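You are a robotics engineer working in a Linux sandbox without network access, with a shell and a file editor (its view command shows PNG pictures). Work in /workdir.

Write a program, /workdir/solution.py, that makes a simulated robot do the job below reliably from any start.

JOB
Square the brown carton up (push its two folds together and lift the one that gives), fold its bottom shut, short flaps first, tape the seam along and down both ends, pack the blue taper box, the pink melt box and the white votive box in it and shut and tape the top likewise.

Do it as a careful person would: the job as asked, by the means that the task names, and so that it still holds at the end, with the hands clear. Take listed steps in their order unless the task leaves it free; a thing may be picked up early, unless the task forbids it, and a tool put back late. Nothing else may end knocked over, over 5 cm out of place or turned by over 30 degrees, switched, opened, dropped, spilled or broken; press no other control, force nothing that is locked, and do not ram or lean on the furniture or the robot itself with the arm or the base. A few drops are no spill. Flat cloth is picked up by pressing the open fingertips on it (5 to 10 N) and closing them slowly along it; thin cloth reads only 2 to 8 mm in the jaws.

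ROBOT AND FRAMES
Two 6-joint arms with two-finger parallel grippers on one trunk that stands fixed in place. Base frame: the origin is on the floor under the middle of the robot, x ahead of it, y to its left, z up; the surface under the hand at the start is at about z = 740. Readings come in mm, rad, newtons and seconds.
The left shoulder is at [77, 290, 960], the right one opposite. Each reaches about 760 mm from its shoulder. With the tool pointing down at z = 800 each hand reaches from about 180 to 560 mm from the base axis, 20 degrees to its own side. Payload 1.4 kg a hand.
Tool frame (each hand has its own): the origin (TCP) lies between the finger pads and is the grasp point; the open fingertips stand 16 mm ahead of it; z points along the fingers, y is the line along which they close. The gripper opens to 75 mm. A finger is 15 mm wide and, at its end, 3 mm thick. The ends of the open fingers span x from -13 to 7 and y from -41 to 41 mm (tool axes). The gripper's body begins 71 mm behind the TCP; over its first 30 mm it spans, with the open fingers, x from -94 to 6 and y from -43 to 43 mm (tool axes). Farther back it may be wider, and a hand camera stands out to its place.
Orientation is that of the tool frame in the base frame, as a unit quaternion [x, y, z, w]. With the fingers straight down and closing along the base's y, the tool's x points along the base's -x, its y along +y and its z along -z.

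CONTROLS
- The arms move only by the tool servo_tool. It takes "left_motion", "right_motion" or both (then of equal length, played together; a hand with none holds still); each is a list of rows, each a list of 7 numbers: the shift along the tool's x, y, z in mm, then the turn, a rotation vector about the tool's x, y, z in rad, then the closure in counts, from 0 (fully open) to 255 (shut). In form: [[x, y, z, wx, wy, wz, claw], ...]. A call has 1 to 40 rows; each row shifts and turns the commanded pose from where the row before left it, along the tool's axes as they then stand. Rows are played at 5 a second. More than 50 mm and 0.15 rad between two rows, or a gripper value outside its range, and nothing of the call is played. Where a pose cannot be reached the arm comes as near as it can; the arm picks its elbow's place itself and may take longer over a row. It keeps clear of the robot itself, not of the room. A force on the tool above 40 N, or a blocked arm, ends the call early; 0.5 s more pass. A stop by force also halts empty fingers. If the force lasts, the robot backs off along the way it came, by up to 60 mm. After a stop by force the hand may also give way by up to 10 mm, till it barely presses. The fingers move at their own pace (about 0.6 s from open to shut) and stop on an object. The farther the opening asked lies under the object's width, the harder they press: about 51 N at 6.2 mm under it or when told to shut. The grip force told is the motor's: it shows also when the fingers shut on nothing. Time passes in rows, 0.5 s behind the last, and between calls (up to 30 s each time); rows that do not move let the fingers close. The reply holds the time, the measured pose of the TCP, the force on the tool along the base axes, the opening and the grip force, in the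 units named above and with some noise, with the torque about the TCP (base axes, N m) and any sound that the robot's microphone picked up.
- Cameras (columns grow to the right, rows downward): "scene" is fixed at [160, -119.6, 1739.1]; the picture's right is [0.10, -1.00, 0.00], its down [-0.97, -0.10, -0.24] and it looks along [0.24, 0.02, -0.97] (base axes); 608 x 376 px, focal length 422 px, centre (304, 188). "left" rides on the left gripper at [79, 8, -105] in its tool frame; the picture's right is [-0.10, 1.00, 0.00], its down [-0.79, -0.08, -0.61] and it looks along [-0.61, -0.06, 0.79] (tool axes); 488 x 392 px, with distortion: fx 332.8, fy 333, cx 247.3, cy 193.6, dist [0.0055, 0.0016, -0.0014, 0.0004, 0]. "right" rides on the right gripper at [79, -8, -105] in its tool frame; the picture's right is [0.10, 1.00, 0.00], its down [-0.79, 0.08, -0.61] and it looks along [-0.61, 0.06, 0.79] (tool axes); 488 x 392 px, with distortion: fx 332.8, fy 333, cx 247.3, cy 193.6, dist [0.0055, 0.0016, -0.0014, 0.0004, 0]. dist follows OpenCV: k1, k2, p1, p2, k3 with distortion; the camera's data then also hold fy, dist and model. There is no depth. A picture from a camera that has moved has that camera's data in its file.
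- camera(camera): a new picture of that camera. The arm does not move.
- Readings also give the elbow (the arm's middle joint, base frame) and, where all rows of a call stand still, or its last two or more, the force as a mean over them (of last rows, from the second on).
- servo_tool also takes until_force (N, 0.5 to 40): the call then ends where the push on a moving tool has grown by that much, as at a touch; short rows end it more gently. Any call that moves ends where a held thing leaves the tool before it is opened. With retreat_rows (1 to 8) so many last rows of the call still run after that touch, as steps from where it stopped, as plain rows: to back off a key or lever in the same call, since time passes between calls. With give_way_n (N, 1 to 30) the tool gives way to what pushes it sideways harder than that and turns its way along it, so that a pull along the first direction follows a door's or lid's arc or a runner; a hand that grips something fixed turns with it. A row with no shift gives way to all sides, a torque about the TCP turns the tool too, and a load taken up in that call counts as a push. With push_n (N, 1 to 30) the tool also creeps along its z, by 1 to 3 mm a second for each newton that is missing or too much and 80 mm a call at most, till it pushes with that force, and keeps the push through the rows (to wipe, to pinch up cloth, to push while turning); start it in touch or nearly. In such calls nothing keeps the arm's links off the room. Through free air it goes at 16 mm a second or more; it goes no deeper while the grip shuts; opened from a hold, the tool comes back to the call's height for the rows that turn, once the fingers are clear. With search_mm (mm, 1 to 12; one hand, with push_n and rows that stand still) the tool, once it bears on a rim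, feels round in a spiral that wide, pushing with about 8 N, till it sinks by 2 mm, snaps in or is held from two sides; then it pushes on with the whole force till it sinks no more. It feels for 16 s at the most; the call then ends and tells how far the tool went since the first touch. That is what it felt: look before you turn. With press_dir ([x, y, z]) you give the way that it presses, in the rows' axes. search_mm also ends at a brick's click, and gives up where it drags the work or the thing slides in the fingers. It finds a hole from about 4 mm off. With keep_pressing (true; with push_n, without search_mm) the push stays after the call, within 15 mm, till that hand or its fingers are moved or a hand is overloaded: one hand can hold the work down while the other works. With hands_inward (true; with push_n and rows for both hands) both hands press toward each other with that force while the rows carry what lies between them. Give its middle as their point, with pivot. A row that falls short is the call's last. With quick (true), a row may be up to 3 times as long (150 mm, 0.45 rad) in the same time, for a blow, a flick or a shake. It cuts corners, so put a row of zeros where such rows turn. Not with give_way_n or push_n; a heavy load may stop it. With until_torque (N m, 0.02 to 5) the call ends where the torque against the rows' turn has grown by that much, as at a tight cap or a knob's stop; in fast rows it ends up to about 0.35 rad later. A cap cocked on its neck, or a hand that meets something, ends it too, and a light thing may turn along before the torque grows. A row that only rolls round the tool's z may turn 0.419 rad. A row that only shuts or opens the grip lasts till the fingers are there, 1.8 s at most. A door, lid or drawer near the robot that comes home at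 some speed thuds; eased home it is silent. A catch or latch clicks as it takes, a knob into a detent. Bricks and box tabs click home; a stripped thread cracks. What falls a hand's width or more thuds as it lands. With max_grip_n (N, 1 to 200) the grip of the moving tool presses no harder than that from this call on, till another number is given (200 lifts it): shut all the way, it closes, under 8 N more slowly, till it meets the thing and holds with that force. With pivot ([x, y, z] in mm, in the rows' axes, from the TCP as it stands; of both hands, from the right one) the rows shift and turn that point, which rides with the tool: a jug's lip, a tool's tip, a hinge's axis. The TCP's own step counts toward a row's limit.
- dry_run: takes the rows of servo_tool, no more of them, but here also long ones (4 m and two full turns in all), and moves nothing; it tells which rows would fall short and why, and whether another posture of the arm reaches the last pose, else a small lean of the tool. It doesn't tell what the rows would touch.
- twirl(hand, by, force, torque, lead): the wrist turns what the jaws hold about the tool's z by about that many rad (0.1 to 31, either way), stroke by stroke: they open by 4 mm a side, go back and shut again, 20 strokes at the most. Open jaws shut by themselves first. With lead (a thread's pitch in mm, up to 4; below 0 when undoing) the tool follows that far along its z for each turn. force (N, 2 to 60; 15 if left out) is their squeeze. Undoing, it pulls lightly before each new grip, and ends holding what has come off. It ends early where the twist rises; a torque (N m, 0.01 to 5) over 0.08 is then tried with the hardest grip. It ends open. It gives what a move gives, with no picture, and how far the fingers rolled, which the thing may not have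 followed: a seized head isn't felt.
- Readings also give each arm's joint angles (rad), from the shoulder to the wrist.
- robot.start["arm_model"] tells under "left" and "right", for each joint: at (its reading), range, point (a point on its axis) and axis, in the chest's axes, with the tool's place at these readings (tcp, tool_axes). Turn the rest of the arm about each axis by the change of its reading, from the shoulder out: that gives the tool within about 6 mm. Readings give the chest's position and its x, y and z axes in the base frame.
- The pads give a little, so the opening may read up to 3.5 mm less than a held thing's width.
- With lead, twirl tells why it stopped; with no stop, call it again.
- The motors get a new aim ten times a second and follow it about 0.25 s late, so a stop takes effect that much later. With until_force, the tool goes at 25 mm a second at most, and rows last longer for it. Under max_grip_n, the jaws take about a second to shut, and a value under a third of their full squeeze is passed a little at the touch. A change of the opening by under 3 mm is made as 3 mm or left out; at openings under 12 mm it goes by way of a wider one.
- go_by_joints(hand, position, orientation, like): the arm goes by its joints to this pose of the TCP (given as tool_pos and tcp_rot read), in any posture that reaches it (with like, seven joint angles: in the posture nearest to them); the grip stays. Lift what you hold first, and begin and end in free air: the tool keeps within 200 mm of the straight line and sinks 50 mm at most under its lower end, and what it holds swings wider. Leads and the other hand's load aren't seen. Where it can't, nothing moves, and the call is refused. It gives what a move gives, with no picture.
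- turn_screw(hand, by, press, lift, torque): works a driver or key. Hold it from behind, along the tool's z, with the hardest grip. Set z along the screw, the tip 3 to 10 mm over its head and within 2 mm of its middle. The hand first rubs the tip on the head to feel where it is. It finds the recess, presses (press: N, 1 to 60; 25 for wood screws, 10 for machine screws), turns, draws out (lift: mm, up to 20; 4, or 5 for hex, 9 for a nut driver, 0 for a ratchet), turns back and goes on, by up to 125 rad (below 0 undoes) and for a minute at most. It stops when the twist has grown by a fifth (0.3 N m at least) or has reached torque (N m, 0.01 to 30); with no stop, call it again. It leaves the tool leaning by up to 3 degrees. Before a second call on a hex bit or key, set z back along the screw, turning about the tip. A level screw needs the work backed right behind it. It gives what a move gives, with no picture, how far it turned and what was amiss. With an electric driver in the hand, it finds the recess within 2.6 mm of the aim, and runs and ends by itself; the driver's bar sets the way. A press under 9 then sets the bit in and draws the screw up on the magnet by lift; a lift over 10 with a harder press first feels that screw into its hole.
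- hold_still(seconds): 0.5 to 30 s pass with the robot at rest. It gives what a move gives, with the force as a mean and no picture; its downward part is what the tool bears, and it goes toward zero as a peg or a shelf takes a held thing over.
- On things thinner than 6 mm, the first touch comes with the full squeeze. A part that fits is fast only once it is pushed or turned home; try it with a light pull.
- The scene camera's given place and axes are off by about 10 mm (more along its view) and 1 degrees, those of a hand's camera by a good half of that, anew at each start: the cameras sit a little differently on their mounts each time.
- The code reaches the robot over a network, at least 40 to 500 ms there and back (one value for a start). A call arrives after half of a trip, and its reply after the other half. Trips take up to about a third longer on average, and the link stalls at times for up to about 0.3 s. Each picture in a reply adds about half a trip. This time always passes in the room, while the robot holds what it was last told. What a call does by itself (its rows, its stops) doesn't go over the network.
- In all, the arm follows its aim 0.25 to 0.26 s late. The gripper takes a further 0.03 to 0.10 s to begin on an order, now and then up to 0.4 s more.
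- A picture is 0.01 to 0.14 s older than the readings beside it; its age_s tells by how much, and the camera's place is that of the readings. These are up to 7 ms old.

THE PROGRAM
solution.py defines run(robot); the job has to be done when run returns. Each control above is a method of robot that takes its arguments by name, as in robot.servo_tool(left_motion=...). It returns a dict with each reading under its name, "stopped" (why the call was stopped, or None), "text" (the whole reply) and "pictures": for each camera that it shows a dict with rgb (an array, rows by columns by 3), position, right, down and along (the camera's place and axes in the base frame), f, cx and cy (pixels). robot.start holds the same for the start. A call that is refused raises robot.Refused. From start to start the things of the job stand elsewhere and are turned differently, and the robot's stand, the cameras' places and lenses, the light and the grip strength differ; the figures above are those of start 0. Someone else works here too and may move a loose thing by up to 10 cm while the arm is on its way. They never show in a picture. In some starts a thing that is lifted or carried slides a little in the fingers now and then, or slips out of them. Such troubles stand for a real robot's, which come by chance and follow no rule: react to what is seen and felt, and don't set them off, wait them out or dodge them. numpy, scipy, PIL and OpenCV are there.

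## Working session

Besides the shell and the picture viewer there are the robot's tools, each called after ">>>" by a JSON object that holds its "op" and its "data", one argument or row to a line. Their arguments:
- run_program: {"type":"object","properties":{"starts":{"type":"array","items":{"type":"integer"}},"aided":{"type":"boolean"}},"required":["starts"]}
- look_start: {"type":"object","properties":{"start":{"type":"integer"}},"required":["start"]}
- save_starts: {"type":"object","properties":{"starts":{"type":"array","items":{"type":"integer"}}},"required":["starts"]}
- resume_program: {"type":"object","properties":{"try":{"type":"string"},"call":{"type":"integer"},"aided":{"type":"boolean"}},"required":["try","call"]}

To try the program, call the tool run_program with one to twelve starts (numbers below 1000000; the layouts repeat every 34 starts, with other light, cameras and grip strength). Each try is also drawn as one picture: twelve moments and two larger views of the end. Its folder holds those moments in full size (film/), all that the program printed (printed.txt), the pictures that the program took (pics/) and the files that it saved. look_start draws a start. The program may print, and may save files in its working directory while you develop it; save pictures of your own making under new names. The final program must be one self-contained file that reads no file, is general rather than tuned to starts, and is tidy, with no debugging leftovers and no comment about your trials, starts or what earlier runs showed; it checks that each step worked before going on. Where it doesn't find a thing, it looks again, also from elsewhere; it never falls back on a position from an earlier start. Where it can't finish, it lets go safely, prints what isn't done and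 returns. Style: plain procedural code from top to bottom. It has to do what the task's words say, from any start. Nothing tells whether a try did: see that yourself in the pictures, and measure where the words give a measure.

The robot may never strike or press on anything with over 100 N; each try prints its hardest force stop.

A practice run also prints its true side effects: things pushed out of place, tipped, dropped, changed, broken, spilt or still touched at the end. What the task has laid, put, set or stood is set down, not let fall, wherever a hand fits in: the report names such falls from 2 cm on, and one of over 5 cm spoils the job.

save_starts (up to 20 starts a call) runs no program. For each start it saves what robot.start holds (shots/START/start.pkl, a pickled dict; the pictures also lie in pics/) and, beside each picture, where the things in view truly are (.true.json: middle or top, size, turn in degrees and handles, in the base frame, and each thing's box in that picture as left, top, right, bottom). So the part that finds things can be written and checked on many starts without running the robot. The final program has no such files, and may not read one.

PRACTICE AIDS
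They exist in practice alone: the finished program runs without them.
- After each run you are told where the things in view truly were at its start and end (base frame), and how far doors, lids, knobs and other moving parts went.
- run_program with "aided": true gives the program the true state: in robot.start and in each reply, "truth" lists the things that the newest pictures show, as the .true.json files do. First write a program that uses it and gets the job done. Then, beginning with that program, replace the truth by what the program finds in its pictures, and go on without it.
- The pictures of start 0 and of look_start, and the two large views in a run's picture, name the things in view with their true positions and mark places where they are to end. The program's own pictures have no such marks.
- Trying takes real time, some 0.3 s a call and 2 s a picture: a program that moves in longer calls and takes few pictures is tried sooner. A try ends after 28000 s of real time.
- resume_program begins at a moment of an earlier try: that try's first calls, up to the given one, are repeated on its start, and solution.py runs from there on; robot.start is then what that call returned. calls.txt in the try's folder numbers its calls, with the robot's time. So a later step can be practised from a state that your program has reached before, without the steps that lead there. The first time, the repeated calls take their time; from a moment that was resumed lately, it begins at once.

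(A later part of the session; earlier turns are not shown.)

View /workdir/view/m.png

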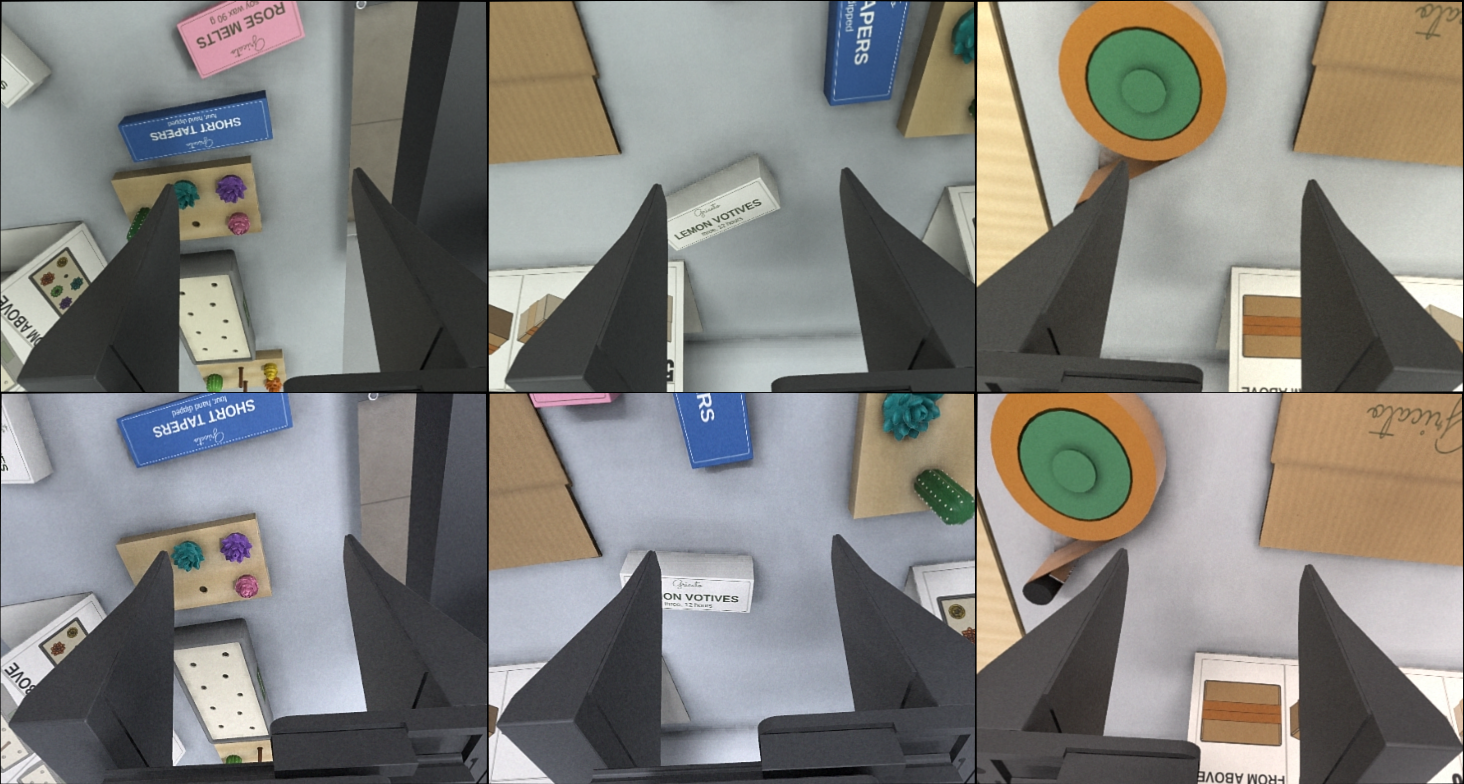

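```bash
cd /workdir && ls && wc -l src/*.py *.py && cat mk.sh
```

```text
body.py
body_full.py
body_main.py
body_pack.py
body_turn.py
cam.py
fr.py
kin.py
lay.py
lib0.py
lib1.py
mk.sh
mock.py
mont.py
off.py
old
pics
pr.sh
pv.py
runs
shots
show.py
solution.py
src
start0
t10.py
t11.py
t4.py
t5.py
t6.py
t7.py
t8.py
t9.py
tr.py
trf.py
tv.py
view
   441 src/a_motion.py
    55 src/b_vision.py
   502 src/c_steps.py
    92 src/dev.py
    51 src/dev2.py
    15 body.py
    22 body_full.py
    41 body_main.py
    19 body_pack.py
     7 body_turn.py
    25 cam.py
    18 fr.py
    56 kin.py
    21 lay.py
   335 lib0.py
    57 lib1.py
    41 mock.py
    17 mont.py
    10 off.py
     9 pv.py
     8 show.py
  1156 solution.py
    13 t10.py
     6 t11.py
    20 t4.py
    14 t5.py
    13 t6.py
    22 t7.py
    13 t8.py
    12 t9.py
    11 tr.py
     9 trf.py
    10 tv.py
  3141 total
cat src/a_motion.py $(ls src/b_*.py 2>/dev/null) src/c_steps.py $(ls src/d_*.py 2>/dev/null) src/dev.py src/dev2.py body.py > solution.py && if [ -n "$1" ]; then python mock.py "$@" | grep -E 'MOCK|Trouble|Error|CHECK' | cut -c1-220 | tail -${T:-24}; fi
```

```bash
cd /workdir && cat src/a_motion.py
```

```text
"""Squares up a carton, tapes its bottom, packs three boxes into it and tapes its top.

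Lengths are in mm, angles in degrees (joint readings in rad) and forces in newtons.
"""
import math

import cv2
import numpy as np
from scipy.optimize import least_squares
from scipy.spatial.transform import Rotation

HANDS = ('left', 'right')
X, Y, Z = np.eye(3)
TABLE = 740.0

LINK = {}   # the robot and its newest readings
ARM = {}    # for each hand: its kinematic model
HAND = {}   # for each hand: what it was last told and what it holds
ROOM = {}   # what has been found in the room


class Trouble(Exception):
    """A step did not work."""


# ---------------------------------------------------------------- geometry

def vec(*values):
    return np.array(values, float)


def cos(degrees):
    return math.cos(math.radians(degrees))


def sin(degrees):
    return math.sin(math.radians(degrees))


def norm(v):
    return float(np.linalg.norm(v))


def unit(v):
    return np.asarray(v, float) / norm(v)


def level(point):
    """The place on the table under a point."""
    return vec(point[0], point[1], TABLE)


def heading(degrees):
    return vec(cos(degrees), sin(degrees), 0)


def bearing(v):
    return math.degrees(math.atan2(v[1], v[0]))


def wrap(degrees, period=360):
    return (degrees + period / 2) % period - period / 2


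def frame(z, x):
    """Axes with the given z, and with x as near the given one as it can be."""
    z = unit(z)
    x = unit(x - z * (x @ z))
    return np.column_stack([x, np.cross(z, x), z])


def matrix(turn):
    return cv2.Rodrigues(np.asarray(turn, float))[0]


def rotvec(R):
    return Rotation.from_matrix(R).as_rotvec()


def about(axis, degrees):
    return matrix(unit(axis) * math.radians(degrees))


def between(a, b, share):
    return a[0] + (b[0] - a[0]) * share, a[1] @ matrix(rotvec(a[1].T @ b[1]) * share)


def steps(a, b, shift, turn):
    """How many steps of at most this shift and turn (rad) lead from one pose to another."""
    return max(1, math.ceil(max(norm(a[0] - b[0]) / shift, norm(rotvec(a[1].T @ b[1])) / turn) - 1e-6))


# ---------------------------------------------------------------- kinematics

JOINTS = [0, 1, 3, 4, 5, 6]
TIP = vec(-3, 0, 16)                                      # middle of the fingertips, tool frame
FRICTION = np.radians([0.4, 1.0, 1.05, 1.3, 1.0, 0.85])   # how far each joint trails its command
STIFFNESS = vec(80, 80, 80, 10, 10, 10)                   # N m / rad


def load_arms(start):
    chest = vec(*start['chest position'])
    for hand in HANDS:
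        model = start['arm_model'][hand]
        ARM[hand] = dict(at=np.array(model['at'])[JOINTS], range=np.array(model['range'])[JOINTS],
                         points=np.array(model['point'])[JOINTS] + chest,
                         axes=np.array([unit(a) for a in np.array(model['axis'])[JOINTS]]),
                         p=vec(*model['tcp']) + chest, R=np.array(model['tool_axes']).T)
        HAND[hand] = dict(trail=np.zeros(6), claw=0, push=None, load=None, held=[])
        adopt(hand)


def forward(hand, q):
    """Tool position, tool axes, joint points and joint axes at the joint angles q."""
    arm = ARM[hand]
    R, shift, points, axes = np.eye(3), np.zeros(3), [], []
    for point, axis, angle in zip(arm['points'], arm['axes'], q - arm['at']):
        points.append(R @ point + shift)
        axes.append(R @ axis)
        R = R @ matrix(axis * angle)
        shift = points[-1] - R @ point
    return R @ arm['p'] + shift, R @ arm['R'], np.array(points), np.array(axes)


def inverse(hand, p, R, q, rounds=40):
    """Joint angles near q that reach a pose, and by how much they miss it."""
    low, high = ARM[hand]['range'].T
    for _ in range(rounds):
        now, axes_now, points, axes = forward(hand, q)
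        miss = np.r_[p - now, 200 * rotvec(R @ axes_now.T)]
        if norm(miss) < 0.1:
            break
        slope = np.vstack([np.cross(axes, now - points).T, 200 * axes.T])
        change = np.linalg.solve(slope.T @ slope + 30 * np.eye(6), slope.T @ miss)
        q = np.clip(q + change * min(1, 0.4 / np.abs(change).max()), low + 0.02, high - 0.02)
    return q, norm(miss)


def shoulder(hand):
    return ARM[hand]['points'][0]


def facing(hand, p, roll=0.0):
    """Joint angles with the arm turned toward a point and the hand pointing down."""
    turn = math.radians(bearing(p - shoulder(hand))) * ARM[hand]['axes'][0][2]
    return vec(turn, 0.4, 1.4, 1.0, math.pi / 2, roll)


def best_posture(hand, point, R, on, weights, margin):
    """Joint angles, clear of their limits, that bring the tool's point `on` to `point` in axes near R."""
    low, high = ARM[hand]['range'].T
    low, high = low + np.radians(margin + vec(0, 0, 14, 0, 0, 0)), high - math.radians(margin)
    weigh = 40 * np.diag(weights) @ R.T

    def miss(q):
        p, axes = forward(hand, q)[:2]
        return np.r_[p + axes @ on - point, weigh @ rotvec(axes @ R.T)]

    def slope(q):
        p, tool_axes, points, axes = forward(hand, q)
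        return np.vstack([np.cross(axes, p + tool_axes @ on - points).T, weigh @ axes.T])

    return least_squares(miss, facing(hand, point), slope, (low, high), xtol=1e-3, ftol=1e-4, max_nfev=60).x


def nearest(hand, point, R, on=TIP, weights=(1, 1, 1), margin=8):
    """The axes nearest to R in which the arm brings the tool's point `on` to `point`."""
    return forward(hand, best_posture(hand, point, R, on, weights, margin))[1]


def posture(hand, p, R):
    """Joint angles that reach a pose, or None."""
    for roll in (0, -1.5, 1.5, None):
        start = best_posture(hand, p, R, 0 * TIP, (3, 3, 3), 2) if roll is None else facing(hand, p, roll)
        q, miss = inverse(hand, p, R, start, 30)
        if miss < 3:
            return q
    return None


# ---------------------------------------------------------------- motion

def call(control, **arguments):
    reply = getattr(LINK['robot'], control)(**arguments)
    if 'left_tool_pos' in reply:
        LINK['now'] = reply
    return reply


def joints(hand):
    return np.array(LINK['now'][hand + '_joint angles'])[JOINTS]


def pose(hand):
    now = LINK['now']
    return vec(*now[hand + '_tool_pos']), Rotation.from_quat(now[hand + '_tcp_rot']).as_matrix()


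def place(hand, on=TIP):
    p, R = pose(hand)
    return p + R @ on


def opening(hand):
    return LINK['now'][hand + '_gripper_width']


def way(point, R, force=None, gap=None, on=TIP):
    """A waypoint: the tool's point `on` lies at `point` and pushes with `force`, the jaws `gap` apart."""
    return (point - R @ on, R, None if gap is None else round(255 * (1 - gap / 75)),
            None if force is None else (force, on))


def command(hand, q, trail, push):
    """The pose to ask for so that the soft joints come to q and the tool pushes as wanted."""
    p, R, points, axes = forward(hand, q)
    torque = np.zeros(6)
    for burden in (HAND[hand]['load'], push):
        if burden is not None:
            torque += np.cross(axes, p + R @ burden[1] - points) @ burden[0] / 1000
    low, high = ARM[hand]['range'].T
    return forward(hand, np.clip(q + FRICTION * trail + torque / STIFFNESS, low + 0.005, high - 0.005))[:2]


def adopt(hand, normals=(), on=TIP):
    """Lets the next move start from where the hand has got to, so that it makes up what is missing.

    Along the normals of what the point `on` presses against, the aim stays, and so does the force.
    """
    state = HAND[hand]
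    p, R = pose(hand)
    for normal in normals:
        p = p + normal * (normal @ (state['goal'][0] + state['goal'][1] @ on - p - R @ on))
    state['q'] = inverse(hand, p, R, joints(hand))[0]
    state['goal'] = p, R
    state['aim'] = command(hand, state['q'], state['trail'], state['push'])


def blend(a, b, share):
    if a is None and b is None:
        return None
    a, b = a or (0 * b[0], b[1]), b or (0 * a[0], a[1])
    return a[0] + (b[0] - a[0]) * share, a[1] + (b[1] - a[1]) * share


def plan(ways, shift, turn, swing):
    """The states that the hands pass through, one for each row."""
    states = {hand: [dict(HAND[hand])] for hand in ways}
    for index in range(len(next(iter(ways.values())))):
        starts = {hand: states[hand][-1] for hand in ways}
        ends = {hand: (*ways[hand][index], None, None)[:4] for hand in ways}
        count = max(steps(starts[hand]['goal'], ends[hand], shift, turn) for hand in ways)
        if swing:
            arcs = {hand: posture(hand, *ends[hand][:2]) for hand in ways}
            if any(q is None for q in arcs.values()):
                raise Trouble('a pose is out of reach')
            count = max(count, *(int(np.abs(arcs[hand] - starts[hand]['q']).max() / (1.3 * turn)) for hand in ways))
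        for share in np.arange(1, count + 1) / count:
            news = {}
            for hand in ways:
                start, last, (_, _, claw, push) = starts[hand], states[hand][-1], ends[hand]
                if swing:
                    goal = forward(hand, start['q'] + (arcs[hand] - start['q']) * share)[:2]
                else:
                    goal = between(start['goal'], ends[hand], share)
                q, miss = inverse(hand, *goal, last['q'])
                if miss > 20:
                    raise Trouble('a pose is out of reach')
                trail = np.clip(last['trail'] + (q - last['q']) / 0.003, -1, 1)
                push = blend(start['push'], push, share)
                news[hand] = dict(last, goal=goal, q=q, trail=trail, push=push, aim=command(hand, q, trail, push),
                                  claw=start['claw'] if claw is None else claw)
            parts = max(steps(states[hand][-1]['aim'], news[hand]['aim'], 48, 0.145) for hand in ways)
            for hand, new in news.items():
                aim = states[hand][-1]['aim']
                states[hand] += [dict(new, aim=between(aim, new['aim'], (k + 1) / parts)) for k in range(parts)]
    return states


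def row(a, b, claw):
    return [*(a[1].T @ (b[0] - a[0])).tolist(), *rotvec(a[1].T @ b[1]).tolist(), claw]


def play(ways, shift=30, turn=0.11, rest=1, swing=False, **options):
    """Plays each hand's waypoints, in straight lines or (swing) by the joints. True if it got through."""
    states = plan(ways, shift, turn, swing)
    for hand in ways:
        states[hand] += states[hand][-1:] * rest
    for first in range(0, len(states[hand]) - 1, 40):
        parts = {hand: states[hand][first:first + 41] for hand in ways}
        rows = {hand + '_motion': [row(a['aim'], b['aim'], b['claw']) for a, b in zip(part, part[1:])]
                for hand, part in parts.items()}
        reply = call('servo_tool', **rows, **options)
        for hand, part in parts.items():
            HAND[hand] = dict(part[-1])
        if reply['stopped'] or 'out of reach' in reply['text']:
            for hand in ways:
                if 'is now the measured' in reply['text']:
                    HAND[hand].update(trail=np.zeros(6), push=None)
                adopt(hand)
            return False
    return True


def move(ways, tries=0, within=2.0, **options):
    """Like play, but from where the hands are, and with further tries till the readings show the last poses."""
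    for _ in range(tries + 1):
        for hand in ways:
            adopt(hand)
        if not play(ways, **options):
            return False
        options['swing'] = False
        ways = {hand: path[-1:] for hand, path in ways.items() if steps(pose(hand), path[-1], within, within / 100) > 1}
        if not ways:
            break
    return True


def grip(hand, gap, force=200):
    """Works the jaws in place and gives their opening."""
    state = HAND[hand]
    state['claw'] = round(255 * (1 - gap / 75))
    call('servo_tool', **{hand + '_motion': [[0] * 6 + [state['claw']]] * 3}, max_grip_n=force)
    return opening(hand)


def creep(hand, point, R, within=1.0, tries=5):
    """Brings the fingertips onto a point by the readings, in steps smaller than the joints' friction."""
    state = HAND[hand]
    for _ in range(tries):
        if norm(place(hand) - point) < within:
            break
        q = joints(hand)
        change = inverse(hand, point - R @ TIP, R, q)[0] - inverse(hand, *pose(hand), q)[0]
        change[np.abs(change) < np.radians([0.08, 0.08, 0.08, 0.15, 0.15, 0.4])] = 0
        trail = np.where(change == 0, state['trail'], state['trail'] + 0.7 * (np.sign(change) - state['trail']))
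        a, b = command(hand, q, state['trail'], None), command(hand, q + 0.9 * change, trail, None)
        path = [a, between(a, b, 0.5), b, b]
        call('servo_tool', **{hand + '_motion': [row(u, v, state['claw']) for u, v in zip(path, path[1:])]})
        moved = (joints(hand) - q) * np.sign(change) > np.maximum(0.25 * np.abs(change), np.radians(0.06))
        state['trail'] = np.where(moved, np.sign(change), np.clip(trail + 0.9 * change / FRICTION, -1, 1))
        adopt(hand)


# ---------------------------------------------------------------- ways through free air

FINGER = [(-3, 0, 8, 10), (-15, 3, -20, 22), (-15, 12, -55, 25), (-50, 12, -60, 25), (-80, 15, -62, 20)]
PALM = [(-44, 0, -110, 45), (-44, 0, -170, 45), (40, 0, -120, 12), (93, 0, -118, 22)]


def balls(hand, q, gap=None):
    """Middles and radii of balls that fill the hand, what it holds and the forearm."""
    p, R, points, _ = forward(hand, q)
    half = (75 * (1 - HAND[hand]['claw'] / 255) if gap is None else gap) / 2
    fingers = [(x, side * (half + y), z, r) for side in (-1, 1) for x, y, z, r in FINGER]
    tool = np.array(fingers + PALM + HAND[hand]['held'], float)
    forearm = [points[2] + (points[3] - points[2]) * share for share in (0.3, 0.55, 0.8, 1)] + [points[4]]
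    return np.vstack([p + tool[:, :3] @ R.T, forearm]), np.r_[tool[:, 3], [45] * 5]


def clearance(hand, q, gap=None):
    """How far the arm stays from the table, the other arm, the robot's shelf and the carton."""
    middles, radii = balls(hand, q, gap)
    other = HANDS[hand == 'left']
    others, sizes = balls(other, HAND[other]['q'])
    room = np.minimum(middles[:, 2] - TABLE, (np.linalg.norm(middles[:, None] - others, axis=2) - sizes).min(axis=1))
    for middle, along, half, top in [(vec(60, 0, 0), X, (100, 500), 870), *ROOM.get('blocks', [])]:
        offset = middles - middle
        out = np.column_stack([np.abs(offset @ along) - half[0], np.abs(offset @ np.cross(Z, along)) - half[1],
                               middles[:, 2] - top])
        room = np.minimum(room, np.linalg.norm(np.maximum(out, 0), axis=1) + np.minimum(out.max(axis=1), 0))
    return (room - radii).min()


def raised(hand, q, rise):
    """Joint angles that hold the tool higher up, turned as little as may be."""
    p, R = forward(hand, q)[:2]
    up, miss = inverse(hand, p + Z * rise, R, q, 15)
    if miss < 1 and up[2] > min(q[2], 0.6) - 0.01 and abs(up[3]) < max(1.42, abs(q[3]) + 0.01):
        return up
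    up = q.copy()
    for _ in range(12):
        now, _, points, axes = forward(hand, up)
        slope = np.cross(axes, now - points).T[:, :3]
        up[:3] += 0.7 * np.linalg.solve(slope.T @ slope + 100 * np.eye(3), slope.T @ (p + Z * rise - now))
        up[2] = max(up[2], min(q[2], 0.6))
    low, high = ARM[hand]['range'].T
    return np.clip(up, low + 0.05, high - 0.05)


def free_rises(hand, q):
    """The postures straight above q, by their rise, from the first that is clear of everything."""
    above = {rise: raised(hand, q, rise) for rise in range(0, 281, 40)}
    room = {rise: min(clearance(hand, up), 5) for rise, up in above.items()}
    return {rise: up for rise, up in above.items() if rise >= max(room, key=room.get)}


def route(hand, end):
    """Waypoints that lead up, over and down to a pose."""
    first, last = joints(hand), posture(hand, *end[:2])
    if last is None:
        raise Trouble('a pose is out of reach')
    ups, downs = (free_rises(hand, q) for q in (first, last))
    spare = [clearance(hand, q) - 3 for q in (first, last)]
    low = [forward(hand, q)[0][2] - 3 for q in (first, last)]
    best = None
    for up, down in sorted(((a, b) for a in ups for b in downs), key=sum):
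        worst = 0
        for share in np.linspace(0, 1, 17):
            q = ups[up] + (downs[down] - ups[up]) * share
            need = min(25, spare[0] + 100 * share + up, spare[1] + 100 * (1 - share) + down)
            height = min(TABLE + 130, low[0] + 900 * share + up, low[1] + 900 * (1 - share) + down)
            worst = min(worst, clearance(hand, q) - need, forward(hand, q)[0][2] - height)
            if best is not None and worst <= best[0]:
                break
        if best is None or worst > best[0]:
            best = worst, [forward(hand, q)[:2] for q, rise in ((ups[up], up), (downs[down], down)) if rise]
        if worst >= 0:
            break
    return best[1] + [end]


def travel(hand, end, tries=0):
    """Goes through free air to a waypoint."""
    if move({hand: route(hand, end)}, tries, swing=True):
        return
    if not (park(hand) and move({hand: route(hand, end)}, tries, swing=True)):
        raise Trouble('the %s arm was held up on its way' % hand)


def park(*hands):
    """Turns the arms aside, out of the scene camera's view of the table."""
    ways = {}
    for hand in hands or HANDS:
        out = heading(70 if hand == 'left' else -70)
        end = level(shoulder(hand)) + out * 290 + Z * 300, frame(out * sin(20) - Z * cos(20), -out)
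        if norm(pose(hand)[0] - end[0]) > 40:
            ways[hand] = route(hand, end)
    count = max(map(len, ways.values()), default=0)
    return not ways or move({hand: path + path[-1:] * (count - len(path)) for hand, path in ways.items()},
                            shift=45, turn=0.13, rest=0, swing=True)
```

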